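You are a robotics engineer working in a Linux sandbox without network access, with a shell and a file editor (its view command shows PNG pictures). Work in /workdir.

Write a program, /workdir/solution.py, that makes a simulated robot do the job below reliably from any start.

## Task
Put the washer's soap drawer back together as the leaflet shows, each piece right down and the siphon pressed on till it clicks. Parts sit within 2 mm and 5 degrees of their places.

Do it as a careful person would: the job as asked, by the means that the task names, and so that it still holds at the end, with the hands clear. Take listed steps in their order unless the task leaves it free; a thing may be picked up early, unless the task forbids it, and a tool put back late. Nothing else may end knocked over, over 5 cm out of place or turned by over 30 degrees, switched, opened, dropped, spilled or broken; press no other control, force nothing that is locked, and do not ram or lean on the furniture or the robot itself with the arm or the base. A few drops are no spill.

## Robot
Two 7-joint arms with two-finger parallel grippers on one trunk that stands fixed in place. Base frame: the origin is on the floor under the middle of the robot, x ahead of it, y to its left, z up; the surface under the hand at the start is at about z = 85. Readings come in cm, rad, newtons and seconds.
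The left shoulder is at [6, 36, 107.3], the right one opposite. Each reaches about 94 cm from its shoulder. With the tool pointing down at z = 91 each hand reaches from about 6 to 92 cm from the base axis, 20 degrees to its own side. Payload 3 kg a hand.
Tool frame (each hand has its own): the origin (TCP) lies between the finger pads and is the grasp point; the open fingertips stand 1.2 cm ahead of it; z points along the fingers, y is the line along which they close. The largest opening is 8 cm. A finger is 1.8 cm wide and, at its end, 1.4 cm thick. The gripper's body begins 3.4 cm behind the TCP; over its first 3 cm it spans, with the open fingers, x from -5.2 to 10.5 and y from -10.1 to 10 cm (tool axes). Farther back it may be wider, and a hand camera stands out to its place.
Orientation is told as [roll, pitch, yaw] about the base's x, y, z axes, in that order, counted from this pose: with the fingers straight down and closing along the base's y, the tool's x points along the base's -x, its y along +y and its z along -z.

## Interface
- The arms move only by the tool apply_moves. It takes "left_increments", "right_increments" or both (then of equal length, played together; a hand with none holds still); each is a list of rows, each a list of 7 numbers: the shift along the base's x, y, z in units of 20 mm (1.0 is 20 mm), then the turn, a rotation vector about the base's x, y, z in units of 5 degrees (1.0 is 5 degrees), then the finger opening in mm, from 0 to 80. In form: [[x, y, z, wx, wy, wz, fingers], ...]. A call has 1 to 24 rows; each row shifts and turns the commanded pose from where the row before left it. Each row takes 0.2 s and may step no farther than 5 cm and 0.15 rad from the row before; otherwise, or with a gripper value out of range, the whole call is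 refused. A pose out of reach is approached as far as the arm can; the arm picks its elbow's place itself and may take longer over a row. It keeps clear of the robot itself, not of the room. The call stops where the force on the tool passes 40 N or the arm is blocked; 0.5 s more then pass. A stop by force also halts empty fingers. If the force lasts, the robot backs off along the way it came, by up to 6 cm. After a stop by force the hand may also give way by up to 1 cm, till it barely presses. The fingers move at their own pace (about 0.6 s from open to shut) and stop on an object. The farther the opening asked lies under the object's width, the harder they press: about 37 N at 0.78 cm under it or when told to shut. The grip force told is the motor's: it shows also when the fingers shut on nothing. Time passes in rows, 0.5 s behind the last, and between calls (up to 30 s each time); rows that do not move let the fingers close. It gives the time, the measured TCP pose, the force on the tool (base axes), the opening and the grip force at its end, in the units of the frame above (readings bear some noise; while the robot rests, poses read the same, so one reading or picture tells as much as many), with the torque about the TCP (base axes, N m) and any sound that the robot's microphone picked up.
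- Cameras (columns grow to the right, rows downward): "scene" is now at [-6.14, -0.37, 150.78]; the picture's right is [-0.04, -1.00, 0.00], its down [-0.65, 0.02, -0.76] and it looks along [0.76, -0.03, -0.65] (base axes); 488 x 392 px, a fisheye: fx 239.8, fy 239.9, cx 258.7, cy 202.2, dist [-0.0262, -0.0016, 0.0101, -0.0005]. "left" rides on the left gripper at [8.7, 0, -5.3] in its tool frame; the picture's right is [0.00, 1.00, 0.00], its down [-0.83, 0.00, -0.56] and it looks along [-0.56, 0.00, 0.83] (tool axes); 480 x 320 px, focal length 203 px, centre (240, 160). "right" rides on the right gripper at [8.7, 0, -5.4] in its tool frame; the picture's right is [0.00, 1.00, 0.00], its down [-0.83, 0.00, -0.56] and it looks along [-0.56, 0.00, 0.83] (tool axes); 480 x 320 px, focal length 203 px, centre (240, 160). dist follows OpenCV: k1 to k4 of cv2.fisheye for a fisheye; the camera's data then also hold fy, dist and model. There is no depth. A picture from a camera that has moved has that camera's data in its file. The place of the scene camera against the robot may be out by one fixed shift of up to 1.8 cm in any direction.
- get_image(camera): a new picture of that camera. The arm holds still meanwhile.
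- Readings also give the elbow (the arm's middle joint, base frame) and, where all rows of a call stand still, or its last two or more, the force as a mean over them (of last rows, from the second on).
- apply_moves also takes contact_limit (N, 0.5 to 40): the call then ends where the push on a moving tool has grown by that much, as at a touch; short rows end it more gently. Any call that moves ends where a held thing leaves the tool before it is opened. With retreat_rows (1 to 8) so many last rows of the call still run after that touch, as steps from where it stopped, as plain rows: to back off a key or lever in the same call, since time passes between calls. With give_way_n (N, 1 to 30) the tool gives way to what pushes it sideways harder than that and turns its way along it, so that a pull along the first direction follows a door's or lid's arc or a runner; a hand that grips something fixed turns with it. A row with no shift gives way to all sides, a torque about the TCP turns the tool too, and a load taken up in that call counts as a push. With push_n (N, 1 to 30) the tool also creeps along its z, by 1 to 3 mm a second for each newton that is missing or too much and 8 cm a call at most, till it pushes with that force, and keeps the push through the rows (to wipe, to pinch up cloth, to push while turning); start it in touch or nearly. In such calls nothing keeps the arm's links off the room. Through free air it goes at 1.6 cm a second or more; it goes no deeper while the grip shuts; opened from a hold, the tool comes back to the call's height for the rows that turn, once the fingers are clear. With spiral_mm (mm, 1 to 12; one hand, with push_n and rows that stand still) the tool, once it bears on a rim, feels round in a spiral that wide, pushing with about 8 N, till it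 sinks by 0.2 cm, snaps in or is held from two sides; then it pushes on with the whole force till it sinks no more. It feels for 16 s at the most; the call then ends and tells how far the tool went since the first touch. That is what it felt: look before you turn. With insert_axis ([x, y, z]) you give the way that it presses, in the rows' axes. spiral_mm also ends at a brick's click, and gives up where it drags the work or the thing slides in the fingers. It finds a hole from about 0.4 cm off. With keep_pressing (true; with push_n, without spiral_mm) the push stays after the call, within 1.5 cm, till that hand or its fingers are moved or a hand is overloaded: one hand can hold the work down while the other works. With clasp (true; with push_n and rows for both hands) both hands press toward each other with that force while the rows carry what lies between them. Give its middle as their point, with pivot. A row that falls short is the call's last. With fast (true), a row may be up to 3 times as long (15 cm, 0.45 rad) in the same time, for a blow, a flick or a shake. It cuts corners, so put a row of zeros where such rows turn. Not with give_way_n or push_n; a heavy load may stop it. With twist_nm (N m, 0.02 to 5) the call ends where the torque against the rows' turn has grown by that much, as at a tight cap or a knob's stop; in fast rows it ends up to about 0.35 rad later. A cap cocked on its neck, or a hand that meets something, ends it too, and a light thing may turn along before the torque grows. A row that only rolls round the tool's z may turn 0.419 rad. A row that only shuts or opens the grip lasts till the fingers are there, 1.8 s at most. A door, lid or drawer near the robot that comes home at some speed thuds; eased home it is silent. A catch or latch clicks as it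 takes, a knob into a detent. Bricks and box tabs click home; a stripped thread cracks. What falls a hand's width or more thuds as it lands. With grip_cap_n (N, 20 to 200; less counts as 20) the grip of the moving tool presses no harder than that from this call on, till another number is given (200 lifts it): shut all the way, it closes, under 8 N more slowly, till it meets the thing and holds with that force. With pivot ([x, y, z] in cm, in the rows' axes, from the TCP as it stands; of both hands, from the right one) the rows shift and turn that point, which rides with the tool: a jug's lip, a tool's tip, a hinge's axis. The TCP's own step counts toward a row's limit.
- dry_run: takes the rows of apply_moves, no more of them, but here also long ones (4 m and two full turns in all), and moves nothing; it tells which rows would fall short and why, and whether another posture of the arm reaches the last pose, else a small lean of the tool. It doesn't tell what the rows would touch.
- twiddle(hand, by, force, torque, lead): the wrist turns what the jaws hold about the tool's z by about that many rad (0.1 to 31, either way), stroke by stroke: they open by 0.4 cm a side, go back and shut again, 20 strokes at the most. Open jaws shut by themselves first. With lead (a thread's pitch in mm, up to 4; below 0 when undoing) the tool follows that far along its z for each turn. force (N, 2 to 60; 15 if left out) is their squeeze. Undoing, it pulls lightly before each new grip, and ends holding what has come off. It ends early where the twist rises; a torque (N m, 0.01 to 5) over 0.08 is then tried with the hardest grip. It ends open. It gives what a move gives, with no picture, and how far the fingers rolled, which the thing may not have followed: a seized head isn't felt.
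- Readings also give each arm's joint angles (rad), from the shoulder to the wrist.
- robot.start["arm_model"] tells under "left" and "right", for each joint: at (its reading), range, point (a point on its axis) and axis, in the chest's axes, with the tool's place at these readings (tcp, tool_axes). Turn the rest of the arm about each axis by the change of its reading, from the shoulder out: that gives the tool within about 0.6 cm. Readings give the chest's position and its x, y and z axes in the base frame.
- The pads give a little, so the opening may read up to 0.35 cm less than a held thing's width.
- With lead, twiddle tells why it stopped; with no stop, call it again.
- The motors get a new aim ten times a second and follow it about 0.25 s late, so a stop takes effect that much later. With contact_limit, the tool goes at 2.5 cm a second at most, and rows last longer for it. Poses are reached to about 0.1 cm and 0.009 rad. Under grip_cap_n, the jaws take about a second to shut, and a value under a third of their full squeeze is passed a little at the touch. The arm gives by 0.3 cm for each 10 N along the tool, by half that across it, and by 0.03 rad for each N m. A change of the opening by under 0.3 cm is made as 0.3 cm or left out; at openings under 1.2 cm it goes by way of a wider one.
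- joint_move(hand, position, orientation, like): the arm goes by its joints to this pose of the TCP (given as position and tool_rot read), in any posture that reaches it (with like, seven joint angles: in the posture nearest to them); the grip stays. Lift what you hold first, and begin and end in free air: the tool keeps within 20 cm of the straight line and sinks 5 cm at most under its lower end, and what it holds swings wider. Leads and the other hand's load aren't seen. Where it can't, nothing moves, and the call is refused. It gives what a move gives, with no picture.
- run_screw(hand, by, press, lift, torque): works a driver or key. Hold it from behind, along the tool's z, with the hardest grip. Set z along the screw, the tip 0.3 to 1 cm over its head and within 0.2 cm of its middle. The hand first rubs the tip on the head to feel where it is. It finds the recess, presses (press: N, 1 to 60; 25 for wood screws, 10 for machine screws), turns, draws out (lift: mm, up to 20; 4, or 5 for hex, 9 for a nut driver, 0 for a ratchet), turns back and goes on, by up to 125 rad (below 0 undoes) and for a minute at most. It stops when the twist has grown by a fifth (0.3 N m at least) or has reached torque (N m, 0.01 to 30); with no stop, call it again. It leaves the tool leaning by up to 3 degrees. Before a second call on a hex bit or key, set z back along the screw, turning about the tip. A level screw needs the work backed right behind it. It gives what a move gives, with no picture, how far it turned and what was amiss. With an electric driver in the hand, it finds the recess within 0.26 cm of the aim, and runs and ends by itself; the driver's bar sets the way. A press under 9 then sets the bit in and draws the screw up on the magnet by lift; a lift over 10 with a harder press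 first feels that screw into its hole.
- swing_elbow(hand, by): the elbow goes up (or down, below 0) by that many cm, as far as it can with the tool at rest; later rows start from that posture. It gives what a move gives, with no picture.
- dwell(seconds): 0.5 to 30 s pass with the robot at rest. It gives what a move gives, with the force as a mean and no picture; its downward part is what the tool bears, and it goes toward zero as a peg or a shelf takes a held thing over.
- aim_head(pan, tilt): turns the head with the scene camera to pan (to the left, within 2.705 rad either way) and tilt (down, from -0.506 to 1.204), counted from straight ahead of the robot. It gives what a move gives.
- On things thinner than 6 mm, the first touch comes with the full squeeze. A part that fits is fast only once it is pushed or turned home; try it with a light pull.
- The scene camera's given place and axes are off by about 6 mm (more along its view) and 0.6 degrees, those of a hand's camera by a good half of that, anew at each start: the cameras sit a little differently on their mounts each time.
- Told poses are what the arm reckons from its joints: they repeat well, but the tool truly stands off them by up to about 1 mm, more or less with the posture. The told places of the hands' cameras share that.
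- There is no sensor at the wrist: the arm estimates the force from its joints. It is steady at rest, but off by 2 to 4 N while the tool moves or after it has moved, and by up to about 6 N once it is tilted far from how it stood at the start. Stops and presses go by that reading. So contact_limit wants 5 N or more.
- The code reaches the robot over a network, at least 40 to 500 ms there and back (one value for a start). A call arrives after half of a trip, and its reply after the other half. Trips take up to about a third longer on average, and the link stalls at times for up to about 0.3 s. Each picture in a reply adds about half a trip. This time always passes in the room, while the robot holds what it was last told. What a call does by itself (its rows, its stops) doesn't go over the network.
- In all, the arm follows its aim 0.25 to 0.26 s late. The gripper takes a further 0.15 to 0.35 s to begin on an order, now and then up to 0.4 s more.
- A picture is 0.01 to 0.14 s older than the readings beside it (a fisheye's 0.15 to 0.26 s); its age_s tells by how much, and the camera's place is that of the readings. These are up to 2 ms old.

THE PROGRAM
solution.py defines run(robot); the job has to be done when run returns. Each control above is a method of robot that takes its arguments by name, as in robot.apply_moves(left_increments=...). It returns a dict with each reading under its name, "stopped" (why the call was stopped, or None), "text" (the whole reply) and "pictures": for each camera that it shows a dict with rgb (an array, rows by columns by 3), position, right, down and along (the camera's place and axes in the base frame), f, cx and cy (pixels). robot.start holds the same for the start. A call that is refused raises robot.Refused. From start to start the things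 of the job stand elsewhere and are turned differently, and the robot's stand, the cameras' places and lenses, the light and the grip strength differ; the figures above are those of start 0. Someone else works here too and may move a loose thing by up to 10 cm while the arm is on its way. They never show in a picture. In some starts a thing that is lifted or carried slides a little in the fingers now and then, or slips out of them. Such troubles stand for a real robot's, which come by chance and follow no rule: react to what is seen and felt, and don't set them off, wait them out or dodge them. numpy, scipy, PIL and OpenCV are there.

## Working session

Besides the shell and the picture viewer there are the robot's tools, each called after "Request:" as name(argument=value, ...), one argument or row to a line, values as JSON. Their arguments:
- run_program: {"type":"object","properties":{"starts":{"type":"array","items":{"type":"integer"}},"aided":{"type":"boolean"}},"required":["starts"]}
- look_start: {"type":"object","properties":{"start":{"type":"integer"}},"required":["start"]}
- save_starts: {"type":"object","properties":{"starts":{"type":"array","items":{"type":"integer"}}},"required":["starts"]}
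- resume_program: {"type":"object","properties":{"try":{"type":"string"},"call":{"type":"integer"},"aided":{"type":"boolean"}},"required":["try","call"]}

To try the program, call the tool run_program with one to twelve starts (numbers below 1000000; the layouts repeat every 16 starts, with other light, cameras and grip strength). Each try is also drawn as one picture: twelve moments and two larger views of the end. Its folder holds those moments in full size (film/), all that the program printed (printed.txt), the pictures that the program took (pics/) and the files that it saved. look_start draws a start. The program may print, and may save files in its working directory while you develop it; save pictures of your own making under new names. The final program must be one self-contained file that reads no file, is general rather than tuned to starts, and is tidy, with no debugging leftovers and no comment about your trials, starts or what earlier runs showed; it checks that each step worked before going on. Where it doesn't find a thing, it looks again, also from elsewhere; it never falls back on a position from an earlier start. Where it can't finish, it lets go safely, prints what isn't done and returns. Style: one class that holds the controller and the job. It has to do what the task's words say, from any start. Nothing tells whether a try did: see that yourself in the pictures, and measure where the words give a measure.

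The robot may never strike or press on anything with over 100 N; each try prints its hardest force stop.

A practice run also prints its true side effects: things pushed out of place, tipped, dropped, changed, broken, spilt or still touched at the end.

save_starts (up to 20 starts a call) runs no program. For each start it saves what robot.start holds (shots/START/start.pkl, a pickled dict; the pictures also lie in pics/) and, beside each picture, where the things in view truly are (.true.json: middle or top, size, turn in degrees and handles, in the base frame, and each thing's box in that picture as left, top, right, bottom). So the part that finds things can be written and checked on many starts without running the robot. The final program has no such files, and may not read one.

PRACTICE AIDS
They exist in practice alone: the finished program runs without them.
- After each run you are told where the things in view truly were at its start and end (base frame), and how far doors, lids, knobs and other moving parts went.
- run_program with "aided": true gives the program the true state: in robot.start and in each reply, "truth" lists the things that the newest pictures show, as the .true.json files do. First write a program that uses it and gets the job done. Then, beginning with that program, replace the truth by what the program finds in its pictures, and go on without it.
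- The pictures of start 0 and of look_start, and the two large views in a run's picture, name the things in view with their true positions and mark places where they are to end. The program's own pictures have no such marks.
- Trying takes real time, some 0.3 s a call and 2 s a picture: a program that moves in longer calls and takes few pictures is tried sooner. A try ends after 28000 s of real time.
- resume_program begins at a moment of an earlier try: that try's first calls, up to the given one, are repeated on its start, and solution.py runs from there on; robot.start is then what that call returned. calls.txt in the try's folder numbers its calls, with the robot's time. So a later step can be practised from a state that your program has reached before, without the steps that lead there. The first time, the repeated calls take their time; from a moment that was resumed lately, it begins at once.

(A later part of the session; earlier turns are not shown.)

```bash
cd /workdir && cat src/b_see.py
```

```text
class DrawerJob:
    """Finds the pieces, and fits them in the leaflet's order. A step that goes wrong raises
    RuntimeError, and the piece is then taken up again from wherever it is."""

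    def __init__(self, robot):
        self.robot = robot
        self.state = robot.start
        self.aim = {hand: self.tool(hand) for hand in SIDES}
        self.opening = {hand: WIDE_OPEN for hand in SIDES}
        self.shoulder = {hand: np.add(robot.start["chest position"],
                                      robot.start["arm_model"][hand]["point"][0]) for hand in SIDES}
        self.lens = {hand: inverse(self.tool(hand)) @ self.told_camera(robot.start["pictures"][hand])
                     for hand in SIDES}
        self.mount_error = {hand: np.zeros(6) for hand in SIDES}
        self.gain = {}
        self.places = {}    # the poses of the things that lie about or sit in the drawer
        self.held = None    # the piece in a hand: its name, the hand and the grasp
        self.last_seen = {}
        self.failed = []    # the grasps that have gone wrong
        self.done = []
        self.sounds = ""

    # ------------------------------------------------------------------------ pictures

    @staticmethod
    def told_camera(picture):
        left, _, right = np.linalg.svd(np.column_stack([picture[k] for k in ("right", "down", "along")]))
        pose = shift(*picture["position"])
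        pose[:3, :3] = left @ right
        return pose

    def take_view(self, camera):
        """A new picture, with all that is needed to project into it."""
        picture = self.robot.get_image(camera=camera)["pictures"][camera]
        hands = [hand_boxes(self.tool(hand), self.gap(hand)) if hand != camera
                 else placed(self.tool(hand), fingers(self.gap(hand))) for hand in SIDES]
        view = Record(camera=camera, picture=picture, told=self.told_camera(picture),
                      error=np.zeros(6), hands=joined(hands))
        self.classify(view)
        return view

    def classify(self, view):
        """Marks how well each pixel matches each colour."""
        view.rgb = view.picture["rgb"].astype(np.float32) * self.gain.get(view.camera, np.float32(1))
        red, green, blue = cv2.split(cv2.GaussianBlur(view.rgb, (0, 0), 0.7) + 3)
        red, blue = red / green, blue / green
        neutral = ramp(blue, 0.8, 0.88) * ramp(blue, 1.26, 1.16)
        pale = neutral * ramp(red, 0.75, 0.81) * ramp(red, 1.2, 1.1)
        view.match = {"blue": ramp(blue, 1.13, 1.3) * ramp(red / blue, 0.72, 0.6),
                      "green": neutral * ramp(red, 0.85, 0.78) * ramp(red, 0.45, 0.55) * ramp(green, 150, 125),
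                      "white": np.maximum(pale * ramp(green, 45, 65), neutral * ramp(green, 140, 170)),
                      "grey": pale * ramp(green, 35, 50) * ramp(green, 175, 145)}

    def balance_colours(self, views):
        """Takes the camera's colour cast and brightness out, going by the mat."""
        spots = carry(self.places["mat"], list(product(np.arange(-8.5, 9), np.arange(-27, 28), [0])))
        samples = []
        for view in views:
            pixels, inside = self.project(view, spots)
            column, row = pixels[inside].round().astype(int).T
            samples.append(view.picture["rgb"][row, column][view.match["green"][row, column] > 0.5])
        samples = np.vstack(samples).astype(float)
        if len(samples) > 50:
            tint = np.median(samples / samples[:, 1:2], axis=0)
            level = np.clip(80 / np.median(samples[:, 1]), 0.75, 1.35)
            self.gain[views[0].camera] = np.float32(level * np.array([0.69, 1, 1]) / tint)
        for view in views:
            self.classify(view)

    def camera_pose(self, view):
        return view.told @ twist(self.mount_error.get(view.camera, 0) + view.error)

    def project(self, view, points):
        """The pixels of points, and which of them lie in the picture."""
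        picture = view.picture
        local = carry(inverse(self.camera_pose(view)), points)
        flat = local[:, :2] / np.maximum(local[:, 2:], 0.1)
        if picture.get("model") == "fisheye":
            angle = np.arctan(np.linalg.norm(flat, axis=1, keepdims=True))
            flat = unit(flat) * angle * np.polyval([*picture["dist"][::-1], 1], angle ** 2)
        pixels = flat * [picture["f"], picture.get("fy", picture["f"])] + [picture["cx"], picture["cy"]] - 0.5
        size = np.array(picture["rgb"].shape[1::-1])
        return pixels, (local[:, 2] > 2) & (pixels > 3).all(1) & (pixels < size - 4).all(1)

    def things(self, without=(), colour=None):
        """The boxes of the things whose places are known, or of those of one colour."""
        return joined(placed(pose, MODELS[name].boxes) for name, pose in self.places.items()
                      if name != "mat" and name not in without and colour in (None, MODELS[name].colour))

    def hidden(self, view, name, points, behind=None):
        """Which points the view cannot tell about: covered, or with a like colour behind them."""
        eye = self.camera_pose(view)[:3, 3]
        covers, backdrop = [view.hands, self.things([name])], [self.things([name], MODELS[name].colour)]
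        if "mat" in self.places:
            covers += [placed(self.places["mat"], boxes) for boxes in (HOLDERS, LEAFLET)]
            if MODELS[name].colour == "white":
                backdrop.append(placed(self.places["mat"], LEAFLET))
        hidden = in_the_way(joined(covers), eye, points)
        return hidden if behind is None else hidden | in_the_way(joined(backdrop), eye, behind, beyond=True)

    def outline(self, view, name, pose):
        """The points of a thing's outline and marks that the view shows, their outward
        directions, and their kinds: 0 for an edge, 1 or -1 for a light or a dark line."""
        thing = MODELS[name]
        eye = carry(inverse(pose), self.camera_pose(view)[:3, 3])
        facing = np.einsum("nkj,nj->nk", thing.normals, thing.points - eye) < 0
        keep = facing[:, 0] != facing[:, 1]
        points = thing.points[keep]
        outward = unit(np.cross(points - eye, thing.along[keep]))
        outward *= np.sign((outward * thing.normals[keep].sum(1)).sum(1))[:, None]
        keep = thing.inner[keep] | ~pierces(thing.hulls, eye, points + 0.12 * outward)
        points, outward, kinds = points[keep], outward[keep], np.zeros(keep.sum())
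        if thing.marks:
            spots, along, signs = thing.marks
            keep = ~in_the_way(thing.boxes, eye, spots + 0.1 * Z)
            points, kinds = np.vstack([points, spots[keep]]), np.r_[kinds, signs[keep]]
            outward = np.vstack([outward, unit(np.cross(spots - eye, along))[keep]])
        points, outward = carry(pose, points), outward @ pose[:3, :3].T
        keep = self.project(view, points)[1]
        points, outward, kinds = points[keep], outward[keep], kinds[keep]
        outside = points + 0.15 * outward
        hidden = self.hidden(view, name, np.vstack([outside, points - 0.2 * outward]),
                             np.vstack([outside, outside])).reshape(2, -1).any(0)
        return points[~hidden], outward[~hidden], kinds[~hidden]

    def trace(self, view, name, pose, reach):
        """Looks for the real edge within reach pixels across each point of the outline."""
        points, outward, kinds = self.outline(view, name, pose)
        if not len(points):
            return None
        pixels = self.project(view, points)[0]
        eye = self.camera_pose(view)[:3, 3]
        along = unit(self.project(view, points + 0.02 * unit(np.cross(points - eye, outward)))[0] - pixels)
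        across = along[:, ::-1] * [1, -1]
        across *= np.sign(((self.project(view, points + 0.02 * outward)[0] - pixels) * across).sum(1))[:, None]
        steps = np.arange(-reach - 3, reach + 3.1, 0.5)
        grid = pixels[:, None] + steps[:, None] * across[:, None]

        def sample(image):
            return sum(cv2.remap(image, (grid + k * along[:, None]).astype(np.float32), None,
                                 cv2.INTER_LINEAR, borderMode=cv2.BORDER_REPLICATE) for k in (-1, 0, 1)) / 3

        colours, match = sample(view.rgb), sample(view.match[MODELS[name].colour])
        slope = 2 * gaussian_filter1d(colours, 1.2, axis=1, order=1)
        ridge = -4 * kinds[:, None] * gaussian_filter1d(colours.mean(2), 2.0, axis=1, order=2)
        edge = (kinds == 0)[:, None]
        if MODELS[name].colour == "blue":
            step = slope @ [0.6, 0.4, -1.0]
        else:
            step = np.linalg.norm(slope, axis=2) / np.sqrt(3)
        strength = np.where(edge, step, 2 * ridge)
        inside, outside = np.roll(match, 3, axis=1), np.roll(match, -4, axis=1)
        likely = np.where(edge, (0.05 + inside) * (1.25 - outside), 1.0)
        peak = (strength >= np.roll(strength, 1, axis=1)) & (strength > np.roll(strength, -1, axis=1))
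        worth = np.where(peak & (abs(steps) <= reach) & (strength > 2.5),
                         np.sqrt(abs(strength)) * likely * np.exp(-0.5 * (steps / reach) ** 2), 0)
        rows, best = np.arange(len(points)), np.clip(worth.argmax(1), 1, len(steps) - 2)
        before, at, after = (strength[rows, best + k] for k in (-1, 0, 1))
        offset = steps[best] + 0.25 * (before - after) / np.minimum(before - 2 * at + after, -1e-6)
        found = worth[rows, best] > 0.3
        return Record(points=carry(inverse(pose), points[found]), across=across[found], edge=edge[found, 0],
                      pixels=(pixels + offset[:, None] * across)[found], offset=offset[found],
                      likely=np.minimum(likely[rows, best][found], 1), expected=len(points))

    def agreement(self, name, pose, views):
        """The share of a thing's outline that the views bear out."""
        traces = [trace for trace in (self.trace(view, name, pose, 3) for view in views) if trace]
        hits = sum((np.exp(-0.5 * (trace.offset / 0.8) ** 2) * ramp(trace.likely, 0.05, 0.4)).sum()
                   for trace in traces)
        return hits / (sum(trace.expected for trace in traces) + 5)

    @staticmethod
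    def guess(name, pose, spreads, frame=None):
        """A pose to be refined, and how far it may be off along and about the frame's axes."""
        if frame is None:
            frame = shift(*carry(pose, MODELS[name].middle))
        return Record(name=name, pose=pose, frame=frame, spreads=np.array(spreads, float))

    def refine(self, guesses, views, reaches=(8, 5, 3, 2), view_play=0.0, calibrate=False):
        """Fits things to the edges in the views, by robust least squares, and returns their poses.

        view_play: how far each view after the first may be out. calibrate: fit the mounts, too."""
        count, cameras = len(guesses), sorted({view.camera for view in views})
        spreads = [guess.spreads for guess in guesses]
        spreads += [np.repeat([1, 0.015], 3) * max(view_play * (k > 0 or calibrate), 1e-4)
                    for k in range(len(views))]
        spreads += [np.repeat([0.3, 0.006], 3) * (1 if calibrate else 1e-4) for _ in cameras]
        blocks = len(spreads)
        spreads = np.r_[np.concatenate(spreads), np.full(count * len(views), 0.3)]
        values = np.zeros(len(spreads))
        if calibrate:
            values[6 * (count + len(views)):6 * blocks] = np.concatenate([self.mount_error[c] for c in cameras])

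        def apply():
            sixes = values[:6 * blocks].reshape(-1, 6)
            for view, error in zip(views, sixes[count:]):
                view.error = error.copy()
            if calibrate:
                self.mount_error.update(zip(cameras, sixes[count + len(views):].copy()))
            return [guess.frame @ twist(six) @ inverse(guess.frame) @ guess.pose
                    for guess, six in zip(guesses, sixes)]

        poses = apply()
        for reach in reaches:
            traces = {(g, v): self.trace(views[v], guesses[g].name, poses[g], reach)
                      for g, v in product(range(count), range(len(views)))}
            for scale in (reach / 2.5, reach / 4, reach / 5):
                normal, pull = np.diag(spreads ** -2), values / spreads ** 2
                for (g, v), trace in traces.items():
                    if not trace or not len(trace.points):
                        continue
                    view, swell = views[v], 6 * blocks + g * len(views) + v
                    camera, points = self.camera_pose(view), carry(poses[g], trace.points)
                    miss = ((self.project(view, points)[0] - trace.pixels) * trace.across).sum(1)
                    miss += values[swell] * trace.edge
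                    local = carry(inverse(camera), points)
                    slope = np.column_stack([trace.across, -(trace.across * local[:, :2]).sum(1) / local[:, 2]])
                    slope *= view.picture["f"] / local[:, 2:]
                    to_frame = inverse(guesses[g].frame)
                    own = slope @ (to_frame @ camera)[:3, :3].T
                    by_camera = -np.hstack([slope, np.cross(local, slope)])
                    jacobian = np.zeros((len(miss), len(values)))
                    jacobian[:, 6 * g:6 * g + 6] = np.hstack(
                        [own, np.cross(carry(to_frame, points) - values[6 * g:6 * g + 3], own)])
                    for block in (count + v, count + len(views) + cameras.index(view.camera)):
                        jacobian[:, 6 * block:6 * block + 6] = by_camera
                    jacobian[:, swell] = trace.edge
                    weight = (0.3 + 0.7 * trace.likely) / (1 + (miss / scale) ** 2) ** 2 / max(scale, 0.6) ** 2
                    normal += jacobian.T @ (jacobian * weight[:, None])
                    pull += jacobian.T @ (weight * miss)
                values -= np.linalg.solve(normal, pull)
                poses = apply()
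        return poses

    def candidates(self, name, views, middle, extent, floors, yaws):
        """Rough poses of a thing, best first: where its cross section best matches the space that
        has its colour in all views. floors: the heights of what it may lie on."""
        thing, cell = MODELS[name], 0.4
        xs, ys = (np.arange(at - far, at + far, cell) for at, far in zip(middle, extent))
        found = []
        for (rest, height), floor in product(thing.rests, floors):
            corners = carry(rest, thing.corners)
            lying = shift(*-carry(rest, thing.middle)[:2], -corners[:, 2].min()) @ rest
            spots = np.stack(np.meshgrid(xs, ys, [floor + height], indexing="ij"), -1).reshape(-1, 3)
            filled, seen = np.ones(len(spots)), np.zeros(len(spots), bool)
            for view in views:
                pixels, shown = self.project(view, spots)
                shown[shown] = ~self.hidden(view, name, spots[shown], spots[shown])
                column, row = pixels[shown].round().astype(int).T
                filled[shown] = np.minimum(filled[shown], view.match[thing.colour][row, column])
                seen |= shown
            space = np.float32((filled - 0.4) * seen).reshape(len(xs), len(ys))
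            size = int(np.linalg.norm(carry(lying, thing.corners)[:, :2], axis=1).max() / cell) + 5
            for yaw in yaws:
                inner = np.zeros((2 * size + 1,) * 2, np.uint8)
                for frame, half in zip(*placed(turn(z=yaw) @ lying, thing.boxes)):
                    ends = carry(frame, np.array(list(product((-1, 1), repeat=3))) * half)
                    if name == "shell" or ends[:, 2].min() - 0.3 < height < ends[:, 2].max() + 0.3:
                        shape = cv2.convexHull(np.int32((ends[:, 1::-1] / cell + size) * 16))
                        cv2.fillConvexPoly(inner, shape, 1, shift=4)
                outer = cv2.dilate(inner, np.ones((7, 7))) - inner
                score = cv2.filter2D(space, -1, np.float32(inner / inner.sum() - outer / outer.sum()),
                                     borderType=cv2.BORDER_CONSTANT)
                for _ in range(2):
                    i, j = np.unravel_index(score.argmax(), score.shape)
                    found.append((score[i, j], shift(xs[i], ys[j], floor) @ turn(z=yaw) @ lying))
                    score[max(i - 8, 0):i + 9, max(j - 8, 0):j + 9] = -1
        distinct = []
        for score, pose in sorted(found, key=lambda entry: -entry[0]):
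            if score > 0.2 and all(self.mismatch(name, pose, other) > 2.0 for other in distinct):
                distinct.append(pose)
        return distinct

    @staticmethod
    def mismatch(name, pose, other):
        """How far the corners of a thing lie apart between two poses, at the most."""
        thing = MODELS[name]
        corners = np.outer([0, 6.8], Z) if name == "siphon" else thing.corners
        spins = thing.spins if name in ("gate", "divider") else (0,)
        return min(np.linalg.norm(carry(pose @ turn(z=spin), corners) - carry(other, corners), axis=1).max()
                   for spin in spins)

    def best_fit(self, name, poses, views, spreads, frame=None, reaches=(9, 6, 4, 3, 2)):
        """Refines each of the poses; returns the best with its agreement."""
        best = None, 0.0
        for pose in poses:
            pose, = self.refine([self.guess(name, pose, spreads, frame)], views, reaches)
            best = max(best, (pose, self.agreement(name, pose, views)), key=lambda entry: entry[1])
        return best
```

```bash
cd /workdir && cat src/c_move.py
```

```text
    # ------------------------------------------------------------------------ arms

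    def tool(self, hand):
        pose = shift(*self.state[f"{hand}_position"])
        pose[:3, :3] = Rotation.from_euler("xyz", self.state[f"{hand}_tool_rot"]).as_matrix()
        return pose @ DOWN

    def gap(self, hand):
        return self.state[f"{hand}_finger_gap"]

    def load(self, hand):
        return self.held if self.held and self.held.hand == hand else None

    def easy_yaw(self, hand, pose):
        """The tool's yaw with the wrist's last joint in the middle of its range."""
        return heading(pose[:3, 3] - self.shoulder[hand]) - 45 * SIDES[hand]

    def posture(self, hand, pose):
        """A tool pose as its position, its lean, and a yaw that does not pass the wrist's stop."""
        axis = np.cross(pose[:3, 2], Z)
        lean = unit(axis) * np.degrees(np.arctan2(np.linalg.norm(axis), -pose[2, 2]))
        yaw, easy = heading(-(turn(*-lean) @ pose)[:3, 0]), self.easy_yaw(hand, pose)
        return np.r_[pose[:3, 3], lean[:2], easy + wrapped(yaw - easy)]

    def wrist(self, hand, pose):
        flange = carry(pose, -20.7 * Z)
        inward = self.shoulder[hand] - flange
        return flange + 8.8 * unit(inward - (inward @ pose[:3, 2]) * pose[:3, 2])

    def strain(self, hand, pose, reserve=1.0):
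        """How awkward a pose is for the arm; infinite if it is out of reach. Plans keep a reserve."""
        stretch = np.linalg.norm(self.wrist(hand, pose) - self.shoulder[hand])
        if not 22 + 3 * reserve < stretch < 71.4 - reserve or pose[2, 2] > 0.4 - 0.2 * reserve:
            return np.inf
        wound = abs(self.posture(hand, pose)[5] - self.easy_yaw(hand, pose))
        if wound > 178 - 16 * reserve:
            return np.inf
        return 1.5 * ramp(stretch, 66, 70.5) + 2 * ramp(wound, 90, 165) + 3 * (1 + pose[2, 2])

    @staticmethod
    def body(pose, gap, load=None):
        """The boxes of a hand and of what it carries."""
        carried = [placed(pose @ inverse(load.grasp.pose), MODELS[load.name].boxes)] if load else []
        return joined([hand_boxes(pose, gap)] + carried)

    def arm(self, hand, pose):
        """The boxes of a hand as it is now, and of its forearm, at a pose."""
        wrist = self.wrist(hand, pose)
        back = unit(self.shoulder[hand] + 25 * Z - wrist)
        forearm = axes(unit(np.cross(Z, back)), back, wrist + 13 * back)[None], np.array([[5.5, 5.5, 19]])
        return joined([self.body(pose, self.gap(hand), self.load(hand)), forearm])

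    def ground(self):
        return placed(self.places["mat"], GROUND)

    def obstacles(self, without=()):
        fixed = [placed(self.places["mat"], boxes) for boxes in (LEAFLET, HOLDERS, KEEP_OUT)]
        return joined(fixed + [self.things(without)])

    def all_round(self, hand):
        """All that a moving hand has to keep clear of."""
        load, other = self.load(hand), OTHER[hand]
        return joined([self.obstacles([load.name] if load else []), self.ground(),
                       self.arm(other, self.tool(other))])

    def lifted(self, pose, gap, load=None):
        """The pose raised, if need be, till hand and load pass over anything on the board."""
        frames, halves = self.body(pose, gap, load)
        lowest = (frames[:, 2, 3] - (abs(frames[:, 2, :3]) * halves).sum(1)).min()
        return shift(z=max(self.places["mat"][2, 3] + PASSING_HEIGHT - lowest, 0)) @ pose

    def between(self, hand, start, end, step, eased=False):
        """Poses that lead from start to end, about step cm or 2 * step degrees apart."""
        start, end = self.posture(hand, start), self.posture(hand, end)
        change = end - start
        length = max(np.linalg.norm(change[:3]), (np.linalg.norm(change[3:5]) + abs(change[5])) / 1.7)
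        count = int(length / step) + 1 + eased
        shares = np.arange(1, count + 1) / count
        if eased:
            shares = shares ** 2 * (3 - 2 * shares)
        return [shift(*six[:3]) @ turn(*six[3:5]) @ turn(z=six[5]) @ DOWN
                for six in start + shares[:, None] * change]

    def rows(self, hand, poses):
        steps = zip([self.aim[hand]] + poses, poses)
        return {f"{hand}_increments": [
            [*((end - start)[:3, 3] / 2).tolist(),
             *(np.degrees(rotation_vector(end @ inverse(start))) / 5).tolist(), 10.0 * self.opening[hand]]
            for start, end in steps]}

    def play(self, hand, poses, **options):
        """Leads a hand through poses, and returns why it stopped early, if it did."""
        for first in range(0, len(poses), 24):
            part = poses[first:first + 24]
            self.state = self.robot.apply_moves(**self.rows(hand, part), **options)
            self.sounds += self.state["text"]
            stopped = self.state["stopped"] or ("out of reach" if "out of reach" in self.state["text"] else None)
            lag = inverse(part[-1]) @ self.tool(hand)
            share = 1.0 if stopped else 0.0 if "contact_limit" in options else 0.2
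            self.aim[hand] = part[-1] @ twist(share * np.r_[lag[:3, 3], rotation_vector(lag)])
            self.check_hold()
            if stopped:
                return stopped
        return None

    def check_hold(self):
        """Follows the piece in the hand, and notices when it has gone."""
        if self.held:
            name, hand, grasp = self.held.name, self.held.hand, self.held.grasp
            self.places[name] = self.tool(hand) @ inverse(grasp.pose)
            if self.gap(hand) < 0.4 * grasp.width:
                self.held = None
                self.lose(name)
                raise RuntimeError(f"the {name} has slipped out of the fingers")

    def lose(self, name):
        self.last_seen[name] = carry(self.places.pop(name), MODELS[name].middle)

    def move(self, hand, goal, step=3.0):
        """A straight move through free air."""
        stopped = self.play(hand, self.between(hand, self.aim[hand], goal, step, eased=True))
        if stopped:
            raise RuntimeError(f"the {hand} hand was stopped: {stopped}")

    def feel(self, hand, goal, step=0.4, limit=8):
        """A slow straight move that ends at a touch; returns whether there was one."""
        return bool(self.play(hand, self.between(hand, self.aim[hand], goal, step), contact_limit=limit))

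    def set_fingers(self, hand, opening):
        if opening != self.opening[hand]:
            self.opening[hand] = opening
            self.play(hand, [self.aim[hand]] * 4)

    def in_reach(self, hand, poses):
        poses = poses[::-1][::len(poses) // 24 + 1][::-1]
        return "fall short" not in self.robot.dry_run(**self.rows(hand, poses))["text"]

    def paths(self, hand, goal):
        """Ways to a goal that are within reach and clear of things, best first: up, over and down."""
        start, gap, load, others = self.aim[hand], self.gap(hand), self.load(hand), self.all_round(hand)
        ends = [(pose[:3, 3], clearance(self.arm(hand, pose), others)) for pose in (start, goal)]
        first, last = self.lifted(start, gap, load), self.lifted(goal, gap, load)
        narrow = []
        for back, rise in sorted(product((0, 6, 13, 22), (0, 4, 9)), key=sum):
            detour = [shift(-back, 0, rise) @ pose for pose in (first, last) if back or rise]
            corners = [start]
            for corner in [first, *detour, last, goal]:
                if not np.allclose(corner, corners[-1], atol=1e-3):
                    corners.append(corner)
            poses = [pose for leg in zip(corners, corners[1:]) for pose in self.between(hand, *leg, 2.5)]
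            if any(self.strain(hand, pose, reserve=0) == np.inf for pose in poses):
                continue
            shortfall = 0.0
            for pose in poses:
                wanted = min(2.0, *(0.8 * room + 0.15 * np.linalg.norm(pose[:3, 3] - end) for end, room in ends))
                room = clearance(self.arm(hand, pose), others)
                too_narrow = room < min(0.5, ends[0][1] - 0.1, ends[1][1] - 0.1)
                shortfall = np.inf if too_narrow else max(shortfall, wanted - room)
                if too_narrow:
                    break
            if shortfall == 0:
                yield corners[1:], poses
            elif shortfall < np.inf:
                narrow.append((shortfall, corners[1:], poses))
        yield from (entry[1:] for entry in sorted(narrow, key=lambda entry: entry[0]))

    def travel(self, hand, goal):
        """Takes a hand to a pose by a free path; returns whether there was one."""
        for corners, poses in islice(self.paths(hand, goal), 3):
            if not poses or self.in_reach(hand, poses):
                for corner in corners:
                    self.move(hand, corner, 2.2 if self.load(hand) else 3.0)
                return True
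        return False

    def go(self, hand, goal):
        if not self.travel(hand, goal):
            raise RuntimeError(f"the {hand} hand has no free way")

    def park(self, hand):
        """Takes an empty hand out of the way."""
        x, y, z = self.places["mat"][:3, 3]
        goal = shift(min(x - 18, 52), y + 36 * SIDES[hand], z + 20) @ DOWN
        if np.linalg.norm((goal - self.aim[hand])[:3, 3]) > 2:
            self.go(hand, goal)

    # ------------------------------------------------------------------------ looking

    def look(self, hand, points, distances, merit, room=3.0):
        """Takes a picture of points from the free viewpoint that has the most merit.

        merit: a function of the direction and the distance of a view."""
        target, other, options = np.mean(points, axis=0), OTHER[hand], []
        for yaw, lean, distance in product(range(0, 360, 30), (25, 10, -5, -20, -35), distances):
            upright = turn(z=yaw) @ turn(y=lean) @ DOWN
            camera = upright @ self.lens[hand]
            pose = shift(*target - distance * camera[:3, 2] - camera[:3, 3]) @ upright
            effort = np.linalg.norm(self.posture(hand, pose) - self.posture(hand, self.aim[hand]))
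            cost = 0.15 * self.strain(hand, pose) + effort / 1000 - merit(camera[:3, 2], distance)
            if cost < np.inf:
                options.append((cost, pose))
        others, tried = self.all_round(hand), 0
        screens = joined([hand_boxes(self.tool(other), self.gap(other)), placed(self.places["mat"], LEAFLET)])
        for _, pose in sorted(options, key=lambda option: option[0]):
            eye = (pose @ self.lens[hand])[:3, 3]
            if (self.lifted(pose, self.gap(hand))[2, 3] - pose[2, 3] < 0.01
                    and in_the_way(screens, eye, np.array(points)).mean() < 0.35
                    and clearance(self.arm(hand, pose), others) > room):
                if self.travel(hand, pose):
                    return self.take_view(hand)
                tried += 1
                if tried > 5:
                    break
        raise RuntimeError(f"the {hand} hand has no place to look from")

    def look_round(self, hand, target, count, distances, room=3.0):
        """Pictures of a place from directions that differ as much as they can."""
        views = []

        def merit(direction, distance):
            apart = [np.linalg.norm(direction - view.told[:3, 2]) for view in views]
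            return 2 * min(apart + [0.9]) - distance / 30 - 3 * ramp(direction[2], -0.7, -0.2)

        self.park(OTHER[hand])
        self.set_fingers(hand, WIDE_OPEN)
        for _ in range(count):
            views.append(self.look(hand, [target], distances, merit, room))
        return views
```

```bash
cd /workdir && cat src/d_job.py
```

```text
    # ------------------------------------------------------------------------ finding things

    def middle(self, name):
        return carry(self.places[name], MODELS[name].middle)

    def note(self, name, pose):
        """Keeps a thing's pose. What sits in the drawer goes with it."""
        if name == "shell" and self.done:
            moved = pose @ inverse(self.places[name])
            self.places.update({piece: moved @ self.places[piece] for piece in self.done})
        if name == "siphon" and abs(pose[2, 2]) < 0.9:
            pose = pose @ turn(z=heading(-pose[2, :2]))
        self.places[name] = pose

    def find_board(self):
        """Finds the kit board's mat with the scene camera."""
        for pan, tilt in ((0, 0.72), (0.3, 0.6), (-0.3, 0.6), (0, 0.95)):
            self.state = self.robot.aim_head(pan=pan, tilt=tilt)
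            self.state = self.robot.dwell(seconds=0.5)
            views = [self.take_view("scene")]
            rough = self.candidates("mat", views, (65, 0), (42, 60), [TABLE_HEIGHT + BOARD_HEIGHT],
                                    range(-24, 25, 4))
            pose, agreement = self.best_fit("mat", rough[:2], views, (2, 2, 0.01, 1e-4, 1e-4, 0.1))
            if agreement > 0.2:
                self.places["mat"] = pose
                return
        raise RuntimeError("the kit board is not in sight")

    def find_shell(self, views):
        mat = self.places["mat"]
        yaws = heading(mat[:3, 0]) + np.arange(-40, 41, 5)
        rough = self.candidates("shell", views, mat[:2, 3], (24, 30), [mat[2, 3]], yaws)
        pose, agreement = self.best_fit("shell", rough[:3], views, (1.5, 1.5, 0.5, 0.003, 0.003, 0.1))
        if agreement < 0.15:
            raise RuntimeError("the drawer's shell is not in sight")
        self.note("shell", pose)

    def spot(self, name, views, middle, extent):
        """Seeks a piece in the views round a point; returns whether it was found."""
        top = self.places["mat"][2, 3]
        rough = self.candidates(name, views, middle[:2], extent, [top, top - BOARD_HEIGHT], range(0, 360, 15))[:5]
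        for pose in rough[:2]:
            centre = shift(*carry(pose, MODELS[name].middle))
            rough.append(centre @ turn(z=180) @ inverse(centre) @ pose)
        pose, agreement = self.best_fit(name, rough, views, (0.7, 0.7, 0.4, 0.1, 0.1, 0.15))
        if agreement > FOUND:
            self.note(name, pose)
        return agreement > FOUND

    def survey(self):
        """Finds all things, and learns how the cameras sit on the hands."""
        for hand, side in SIDES.items():
            x, y, z = self.aim[hand][:3, 3]
            self.move(hand, shift(min(x, 44), y, z) @ DOWN)
            self.move(hand, shift(40, 38 * side, max(z, 110)) @ DOWN)
        self.find_board()
        views = []
        for hand, side in SIDES.items():
            seen = self.look_round(hand, carry(self.places["mat"], (-1, 13 * side, 2)), 3, (29, 34), room=4.5)
            seen += self.look_round(hand, carry(self.places["mat"], (0, 0, 3)), 3, (23, 28), room=4.5)
            self.balance_colours(seen)
            views += seen
        self.places["mat"], = self.refine([self.guess("mat", self.places["mat"], (3, 3, 1, 0.001, 0.001, 0.05))],
                                          views, (24, 16, 10, 6))
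        self.find_shell(views)
        self.calibrate(views)
        for name in ("gate", "divider"):
            pose, agreement = self.best_fit(name, [self.places["mat"] @ MODELS[name].holder], views,
                                            (0.3, 0.1, 0.05, 0.02, 0.005, 0.02), reaches=(4, 3, 2))
            if agreement > FOUND:
                self.note(name, pose)
        for name in ("front", "cover", "siphon"):
            self.spot(name, views, self.places["mat"][:3, 3], (26, 44))
        self.calibrate(views)

    def calibrate(self, views):
        names = list(self.places)
        guesses = [self.guess(name, self.places[name], (0.5, 0.5, 0.5, 0.002, 0.002, 0.03)
                              if name in ("mat", "shell") else (0.3, 0.3, 0.2, 0.05, 0.05, 0.05)) for name in names]
        for name, pose in zip(names, self.refine(guesses, views, (7, 5, 3, 2), view_play=0.05, calibrate=True)):
            self.note(name, pose)

    def search(self, name):
        """Looks for a piece where it was last, and then all over the workplace."""
        mat = self.places["mat"]
        areas = [carry(mat, (x, y, 1)) for x, y in ((0, -22), (0, 22), (0, 0), (-20, -15), (-20, 15))]
        if name in self.last_seen:
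            last = np.r_[self.last_seen[name][:2], mat[2, 3] + 1]
            areas = [last] + sorted(areas, key=lambda area: np.linalg.norm(area - last))
        for area in areas:
            hand = "left" if area[1] > mat[1, 3] else "right"
            if self.spot(name, self.look_round(hand, area, 4, (26, 32)), area, (20, 20)):
                return
        raise RuntimeError(f"the {name} is not to be found")

    # ------------------------------------------------------------------------ planning

    def seats(self, name):
        return [self.places["shell"] @ MODELS[name].seat @ turn(z=spin) for spin in MODELS[name].spins]

    def stance(self, hand, name, pose, grasp, obstacles):
        """What it costs to have the hand on a piece that rests at pose, and the opening to use."""
        tool = pose @ grasp.pose
        strain = self.strain(hand, tool) if tool[2, 2] < -0.6 else np.inf
        if strain < np.inf:
            above = [self.lifted(tool, grasp.width, Record(name=name, grasp=grasp)),
                     self.lifted(tool @ shift(z=-HOVER), grasp.width)]
            strain = max(strain, *(self.strain(hand, other) for other in above))
        best = np.inf, None
        for play, price in ((0.8, 0), (0.45, 1)) if strain < np.inf else ():
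            opening = min(grasp.width + 2 * play, WIDE_OPEN)
            hands = joined(hand_boxes(tool @ shift(z=-back), opening) for back in (0, 2, HOVER))
            if clearance(hand_boxes(tool, opening), self.ground()) > (-0.3 if grasp.on_ground else 0.02):
                room = clearance(hands, obstacles)
                if room > 0.12:
                    best = min(best, (strain + price + 2 * ramp(room, 1.0, 0.1), opening))
            if best[0] < strain + 1:
                break
        return best

    def seating(self, hand, name, grasp):
        """The cheapest way to bring a piece home with this grasp: the cost, the seat and the opening."""
        best = np.inf, None, None
        if grasp.final:
            obstacles = self.obstacles([name])
            seats = sorted(self.seats(name), key=lambda seat: self.strain(hand, seat @ grasp.pose))
            for seat in seats[:6]:
                cost, opening = self.stance(hand, name, seat, grasp, obstacles)
                if cost < best[0]:
                    best = cost, seat, opening
        return best

    def meeting(self, name, grasps):
        """Where the hands best hold a piece together with these grasps: the cost and its pose."""
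        left, right = grasps["left"].pose, grasps["right"].pose
        across = left[:3, 2] - right[:3, 2]
        if np.linalg.norm(across) < 0.5 or clearance(*(hand_boxes(grasp.pose, min(grasp.width + 1.6, WIDE_OPEN))
                                                       for grasp in grasps.values())) < 0.4:
            return np.inf, None
        down = left[:3, 2] + right[:3, 2]
        down = unit(down) if np.linalg.norm(down) > 0.1 else left[:3, 0]
        own = axes(-unit(across), unit(np.cross(across, np.cross(-down, across))), (left + right)[:3, 3] / 2)
        x, y, z = self.places["mat"][:3, 3]
        best, others = (np.inf, None), joined([self.obstacles([name]), self.ground()])
        for yaw, roll in product((0, -25, 25), (0, -40, 40, -90, 90, 180)):
            pose = shift(x - 20, np.clip(0, y - 10, y + 10), z + 12) @ turn(z=yaw) @ turn(y=roll) @ inverse(own)
            cost = abs(yaw) / 50 + sum(self.strain(hand, pose @ grasps[hand].pose) for hand in SIDES)
            if cost < best[0] and all(clearance(hand_boxes(pose @ grasp.pose, WIDE_OPEN), others) > 2
                                      for grasp in grasps.values()):
                best = cost, pose
        return best

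    def endings(self, name):
        """For each hand, the grasps that bring a piece home, each with its cost, cheapest first."""
        endings = {hand: [(grasp.cost + self.seating(hand, name, grasp)[0], grasp) for grasp in MODELS[name].grasps]
                   for hand in SIDES}
        return {hand: sorted((entry for entry in entries if entry[0] < np.inf), key=lambda entry: entry[0])
                for hand, entries in endings.items()}

    def handing(self, hand, name, grasp, endings):
        """The cheapest way home by way of the other hand: the cost, its grasp and where they meet."""
        best = np.inf, None, None
        for ending, second in endings[OTHER[hand]]:
            if ending + HANDOVER_COST < best[0] and (OTHER[hand], id(second)) not in self.failed:
                cost, pose = self.meeting(name, {hand: grasp, OTHER[hand]: second})
                if ending + cost + HANDOVER_COST < best[0]:
                    best = ending + cost + HANDOVER_COST, second, pose
        return best

    def takings(self, name, pose, without=()):
        """The ways to take a piece up from a pose, cheapest first."""
        obstacles, ways = self.obstacles([name, *without]), []
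        for hand, grasp in product(SIDES, MODELS[name].grasps):
            cost, opening = self.stance(hand, name, pose, grasp, obstacles)
            failures = self.failed.count((hand, id(grasp)))
            if cost < np.inf and failures < 2:
                cost += grasp.cost + 3 * failures
                ways.append(Record(cost=cost, name=name, hand=hand, grasp=grasp, opening=opening))
        return sorted(ways, key=lambda way: way.cost)

    def route(self, name, pose, endings, without=()):
        """The way to take a piece up from which it is best brought home, or None."""
        best = np.inf, None
        for way in self.takings(name, pose, without):
            if way.cost < best[0]:
                onward = min([cost - grasp.cost for cost, grasp in endings[way.hand] if grasp is way.grasp],
                             default=np.inf)
                if min(onward, best[0] - way.cost) > HANDOVER_COST + 2:
                    onward = min(onward, self.handing(way.hand, name, way.grasp, endings)[0])
                if way.cost + onward < best[0]:
                    best = way.cost + onward, way
        return best[1]

    def resting_places(self, name, pose):
        """Poses in which a piece, as it is now turned, can be laid on the free table."""
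        thing, mat = MODELS[name], self.places["mat"]
        rest = max((rest for rest, _ in thing.rests), key=lambda rest: rest[2, :3] @ pose[2, :3])
        level = np.eye(4)
        level[:3, :3] = Rotation.align_vectors([Z], [pose[:3, :3] @ rest[2, :3]])[0].as_matrix() @ pose[:3, :3]
        corners = carry(level, thing.corners)
        level = shift(*-corners.mean(0)[:2], -corners[:, 2].min()) @ level
        side = 1 if name == "front" else -1
        for y, yaw in product((20, 8, -8, -20), sorted(range(-180, 180, 30), key=abs)):
            place = mat @ shift(-20, y * side, -BOARD_HEIGHT) @ turn(z=yaw) @ level
            if clearance(placed(place, thing.boxes), self.obstacles([name])) > 5:
                yield place

    # ------------------------------------------------------------------------ handling

    def grasp_as_made(self, grasp, tool, pose):
        """A grasp as it comes out: the jaws centre the piece, but leave it as it lay between them."""
        off = inverse(pose @ grasp.pose) @ tool
        lean = rotation_vector(off)[1]
        return Record(**{**vars(grasp), "pose": grasp.pose @ twist((off[0, 3], 0, off[2, 3], 0, lean, 0))})

    def shut_on(self, hand, name, grasp):
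        """Shuts the fingers, and checks by their gap that they have the piece as intended."""
        tool = self.tool(hand)
        self.set_fingers(hand, 0.0)
        self.play(hand, [self.aim[hand]] * 2)
        if not -min(0.45, 0.6 * grasp.width) < self.gap(hand) - grasp.width < 0.3:
            return None
        return Record(name=name, hand=hand, grasp=self.grasp_as_made(grasp, tool, self.places[name]))

    def pick(self, way):
        name, hand, grasp = way.name, way.hand, way.grasp
        self.failed.append((hand, id(grasp)))
        self.park(OTHER[hand])
        self.set_fingers(hand, max(way.opening, 4.0))
        self.go(hand, self.places[name] @ grasp.pose @ shift(z=-HOVER))
        view = self.take_view(hand)
        pose, agreement = self.best_fit(name, [self.places[name]], [view], (0.2, 0.2, 0.04, 0.01, 0.01, 0.03),
                                        reaches=(6, 4, 3, 2))
        if agreement < FOUND:
            self.failed.pop()
            self.lose(name)
            raise RuntimeError(f"the {name} is not where it was")
        self.places[name] = pose
        goal = pose @ grasp.pose
        self.set_fingers(hand, way.opening)
        self.move(hand, goal @ shift(z=-3.0))
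        self.feel(hand, goal @ shift(z=0.3 * grasp.on_ground))
        if np.linalg.norm((self.tool(hand) - goal)[:3, 3]) < 0.5:
            self.held = self.shut_on(hand, name, grasp)
        if not self.held:
            self.set_fingers(hand, way.opening)
            self.move(hand, self.aim[hand] @ shift(z=-HOVER))
            self.lose(name)
            raise RuntimeError(f"the fingers missed the {name}")
        self.move(hand, self.lifted(self.aim[hand], self.gap(hand), self.held), step=1.5)
        self.failed.pop()

    def let_go(self, opening):
        """Opens the fingers round the piece and draws the hand off straight up."""
        hand, self.held = self.held.hand, None
        self.set_fingers(hand, opening)
        self.move(hand, shift(z=3.5) @ self.aim[hand], step=1.0)

    def lay_aside(self, endings=None):
        """Lays the held piece on the table; given its endings, so that it can be taken home from there."""
        name, hand, grasp = self.held.name, self.held.hand, self.held.grasp
        self.park(OTHER[hand])
        obstacles = self.obstacles([name])
        for place in self.resting_places(name, self.places[name]):
            cost, opening = self.stance(hand, name, shift(z=0.3) @ place, grasp, obstacles)
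            if (cost < np.inf and (endings is None or self.route(name, place, endings))
                    and self.travel(hand, shift(z=2.0) @ place @ grasp.pose)):
                self.feel(hand, shift(z=-0.6) @ place @ grasp.pose, step=0.25, limit=6)
                self.let_go(opening)
                self.last_seen[name] = self.middle(name)
                return
        raise RuntimeError(f"there is no place to lay the {name} down")

    def measure_hold(self, views, with_shell):
        """Finds how the piece sits between the fingers, and where the shell is, in the same views."""
        name, tool = self.held.name, self.tool(self.held.hand)
        loose = (0.5, 0.08, 0.5, 0.008, 0.12, 0.008)
        expected = tool @ inverse(self.held.grasp.pose)
        pose, agreement = self.best_fit(name, [expected], views, loose, tool)
        if agreement < SURE:
            slid = [tool @ shift(x, 0, z) @ turn(y=lean) @ inverse(self.held.grasp.pose)
                    for x, z, lean in product((-0.6, 0.6), (0, 0.9), (-30, -12, 0, 12, 30))]
            pose, agreement = self.best_fit(name, [pose] + slid, views, loose, tool)
        if agreement < FOUND:
            raise RuntimeError(f"the {name} is not to be made out between the fingers")
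        self.places[name] = pose
        if with_shell:
            guesses = [self.guess(name, pose, loose, tool),
                       self.guess("shell", self.places["shell"], (0.3, 0.3, 0.04, 0.002, 0.002, 0.03))]
            pose, shell = self.refine(guesses, views, (7, 4, 3, 2), view_play=0.08)
            if self.agreement("shell", shell, views) < FOUND:
                self.find_shell(views)
            else:
                self.note("shell", shell)
        self.places[name] = pose
        self.held.grasp = Record(**{**vars(self.held.grasp), "pose": inverse(pose) @ tool})

    def watch(self, name, hand):
        """A picture of a piece at this hand, taken by the other hand from the side."""
        closing = self.tool(hand)[:3, 1]
        points = carry(self.places[name], MODELS[name].points[::5])
        self.set_fingers(OTHER[hand], WIDE_OPEN)
        return self.look(OTHER[hand], points, (19, 23, 28, 34),
                         lambda direction, distance: 20 * (0.4 + abs(direction @ closing)) / distance, room=2.5)

    def hand_over(self, second, meeting):
        name, giver = self.held.name, self.held.hand
        taker = OTHER[giver]
        opening = min(second.width + 1.8, WIDE_OPEN)
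        self.failed.append((taker, id(second)))
        self.park(taker)
        self.go(giver, meeting @ self.held.grasp.pose)
        self.set_fingers(taker, max(opening, 4.0))
        self.go(taker, self.places[name] @ second.pose @ shift(z=-HOVER))
        self.measure_hold([self.take_view(taker), self.take_view(giver)], with_shell=False)
        goal = self.places[name] @ second.pose
        if clearance(hand_boxes(goal, opening), hand_boxes(self.tool(giver), self.gap(giver))) < 0.2:
            self.failed.pop()
            raise RuntimeError(f"the {name} has slid, and the hands would meet")
        self.set_fingers(taker, opening)
        self.move(taker, goal @ shift(z=-3.0))
        taken = None if self.feel(taker, goal) else self.shut_on(taker, name, second)
        leaver, width = (giver, self.held.grasp.width) if taken else (taker, second.width)
        self.held = taken or self.held
        self.set_fingers(leaver, min(width + 1.6, WIDE_OPEN))
        self.move(leaver, self.aim[leaver] @ shift(z=-HOVER), step=1.5)
        if not taken:
            raise RuntimeError(f"the {taker} hand missed the {name}")
        self.failed.pop()
        self.park(giver)

    def insert(self, seat, opening):
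        """Lines the held piece up over its seat by both cameras, and lowers it till it is home."""
        name, hand, thing = self.held.name, self.held.hand, MODELS[self.held.name]
        seat = inverse(self.places["shell"]) @ seat

        def over_seat(height):
            return self.places["shell"] @ shift(z=height) @ seat @ self.held.grasp.pose

        self.park(OTHER[hand])
        self.go(hand, over_seat(thing.entry + 2.0))
        for look in range(4):
            side = self.take_view(OTHER[hand]) if look else self.watch(name, hand)
            self.measure_hold([self.take_view(hand), side], with_shell=True)
            change = inverse(self.tool(hand)) @ over_seat(thing.entry + (0.8 if look else 2.0))
            self.move(hand, over_seat(thing.entry + 0.8), step=1.0)
            if np.linalg.norm(change[:3, 3]) < 0.3 and np.linalg.norm(rotation_vector(change)) < 0.04:
                break
        self.sounds = ""
        if not self.feel(hand, over_seat(0.6), step=0.3):
            self.feel(hand, over_seat(-0.6), step=0.15, limit=10)
        if name == "siphon":
            self.feel(hand, over_seat(-1.2), step=0.1, limit=30)
        if (self.tool(hand) - over_seat(0))[2, 3] > 0.4:
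            self.move(hand, over_seat(thing.entry + 2.0), step=1.0)
            raise RuntimeError(f"the {name} has caught on its way down")
        self.let_go(opening)
        pose, agreement = self.best_fit(name, [self.places["shell"] @ seat],
                                        [self.take_view(camera) for camera in SIDES],
                                        (0.1, 0.1, 0.3, 0.02, 0.02, 0.02), reaches=(6, 4, 3, 2))
        self.places[name] = pose

    # ------------------------------------------------------------------------ the job

    def is_home(self, name):
        return min(self.mismatch(name, self.places[name], seat) for seat in self.seats(name)) < 0.45

    def advance(self, name):
        """Does the next step on a piece's way home."""
        if self.held and self.held.name != name:
            return self.lay_aside()
        if self.held:
            hand, grasp = self.held.hand, self.held.grasp
            cost, seat, opening = self.seating(hand, name, grasp)
            if cost < np.inf:
                return self.insert(seat, opening)
            endings = self.endings(name)
            cost, second, meeting = self.handing(hand, name, grasp, endings)
            return self.hand_over(second, meeting) if cost < np.inf else self.lay_aside(endings)
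        for piece in ORDER:
            if piece not in self.places:
                return self.search(piece)
        if self.is_home(name):
            return self.done.append(name)
        endings = self.endings(name)
        way = self.route(name, self.places[name], endings)
        if not way:
            blocking = [piece for piece in ORDER[ORDER.index(name) + 1:]
                        if self.route(name, self.places[name], endings, without=[piece])]
            ways = [way for piece in blocking + [name] for way in self.takings(piece, self.places[piece])]
            if not ways:
                self.lose(name)
                raise RuntimeError(f"there is no way to take the {name}")
            way = ways[0]
        return self.pick(way)

    def fit(self, name):
        for _ in range(STEPS_PER_PIECE):
            try:
                self.advance(name)
            except (RuntimeError, self.robot.Refused) as trouble:
                print(f"{name}: {trouble}")
            if name in self.done:
                return
        raise RuntimeError(f"the {name} could not be fitted")

    def run(self):
        try:
            self.survey()
            for name in ORDER:
                self.fit(name)
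        except (RuntimeError, self.robot.Refused) as trouble:
            print(f"Giving up: {trouble}.")
        for hand in SIDES:
            self.park(hand)
        missing = [name for name in ORDER if name not in self.done]
        print(f"Not done: {', '.join(missing)}." if missing else "The drawer is back together.")


def run(robot):
    DrawerJob(robot).run()
```

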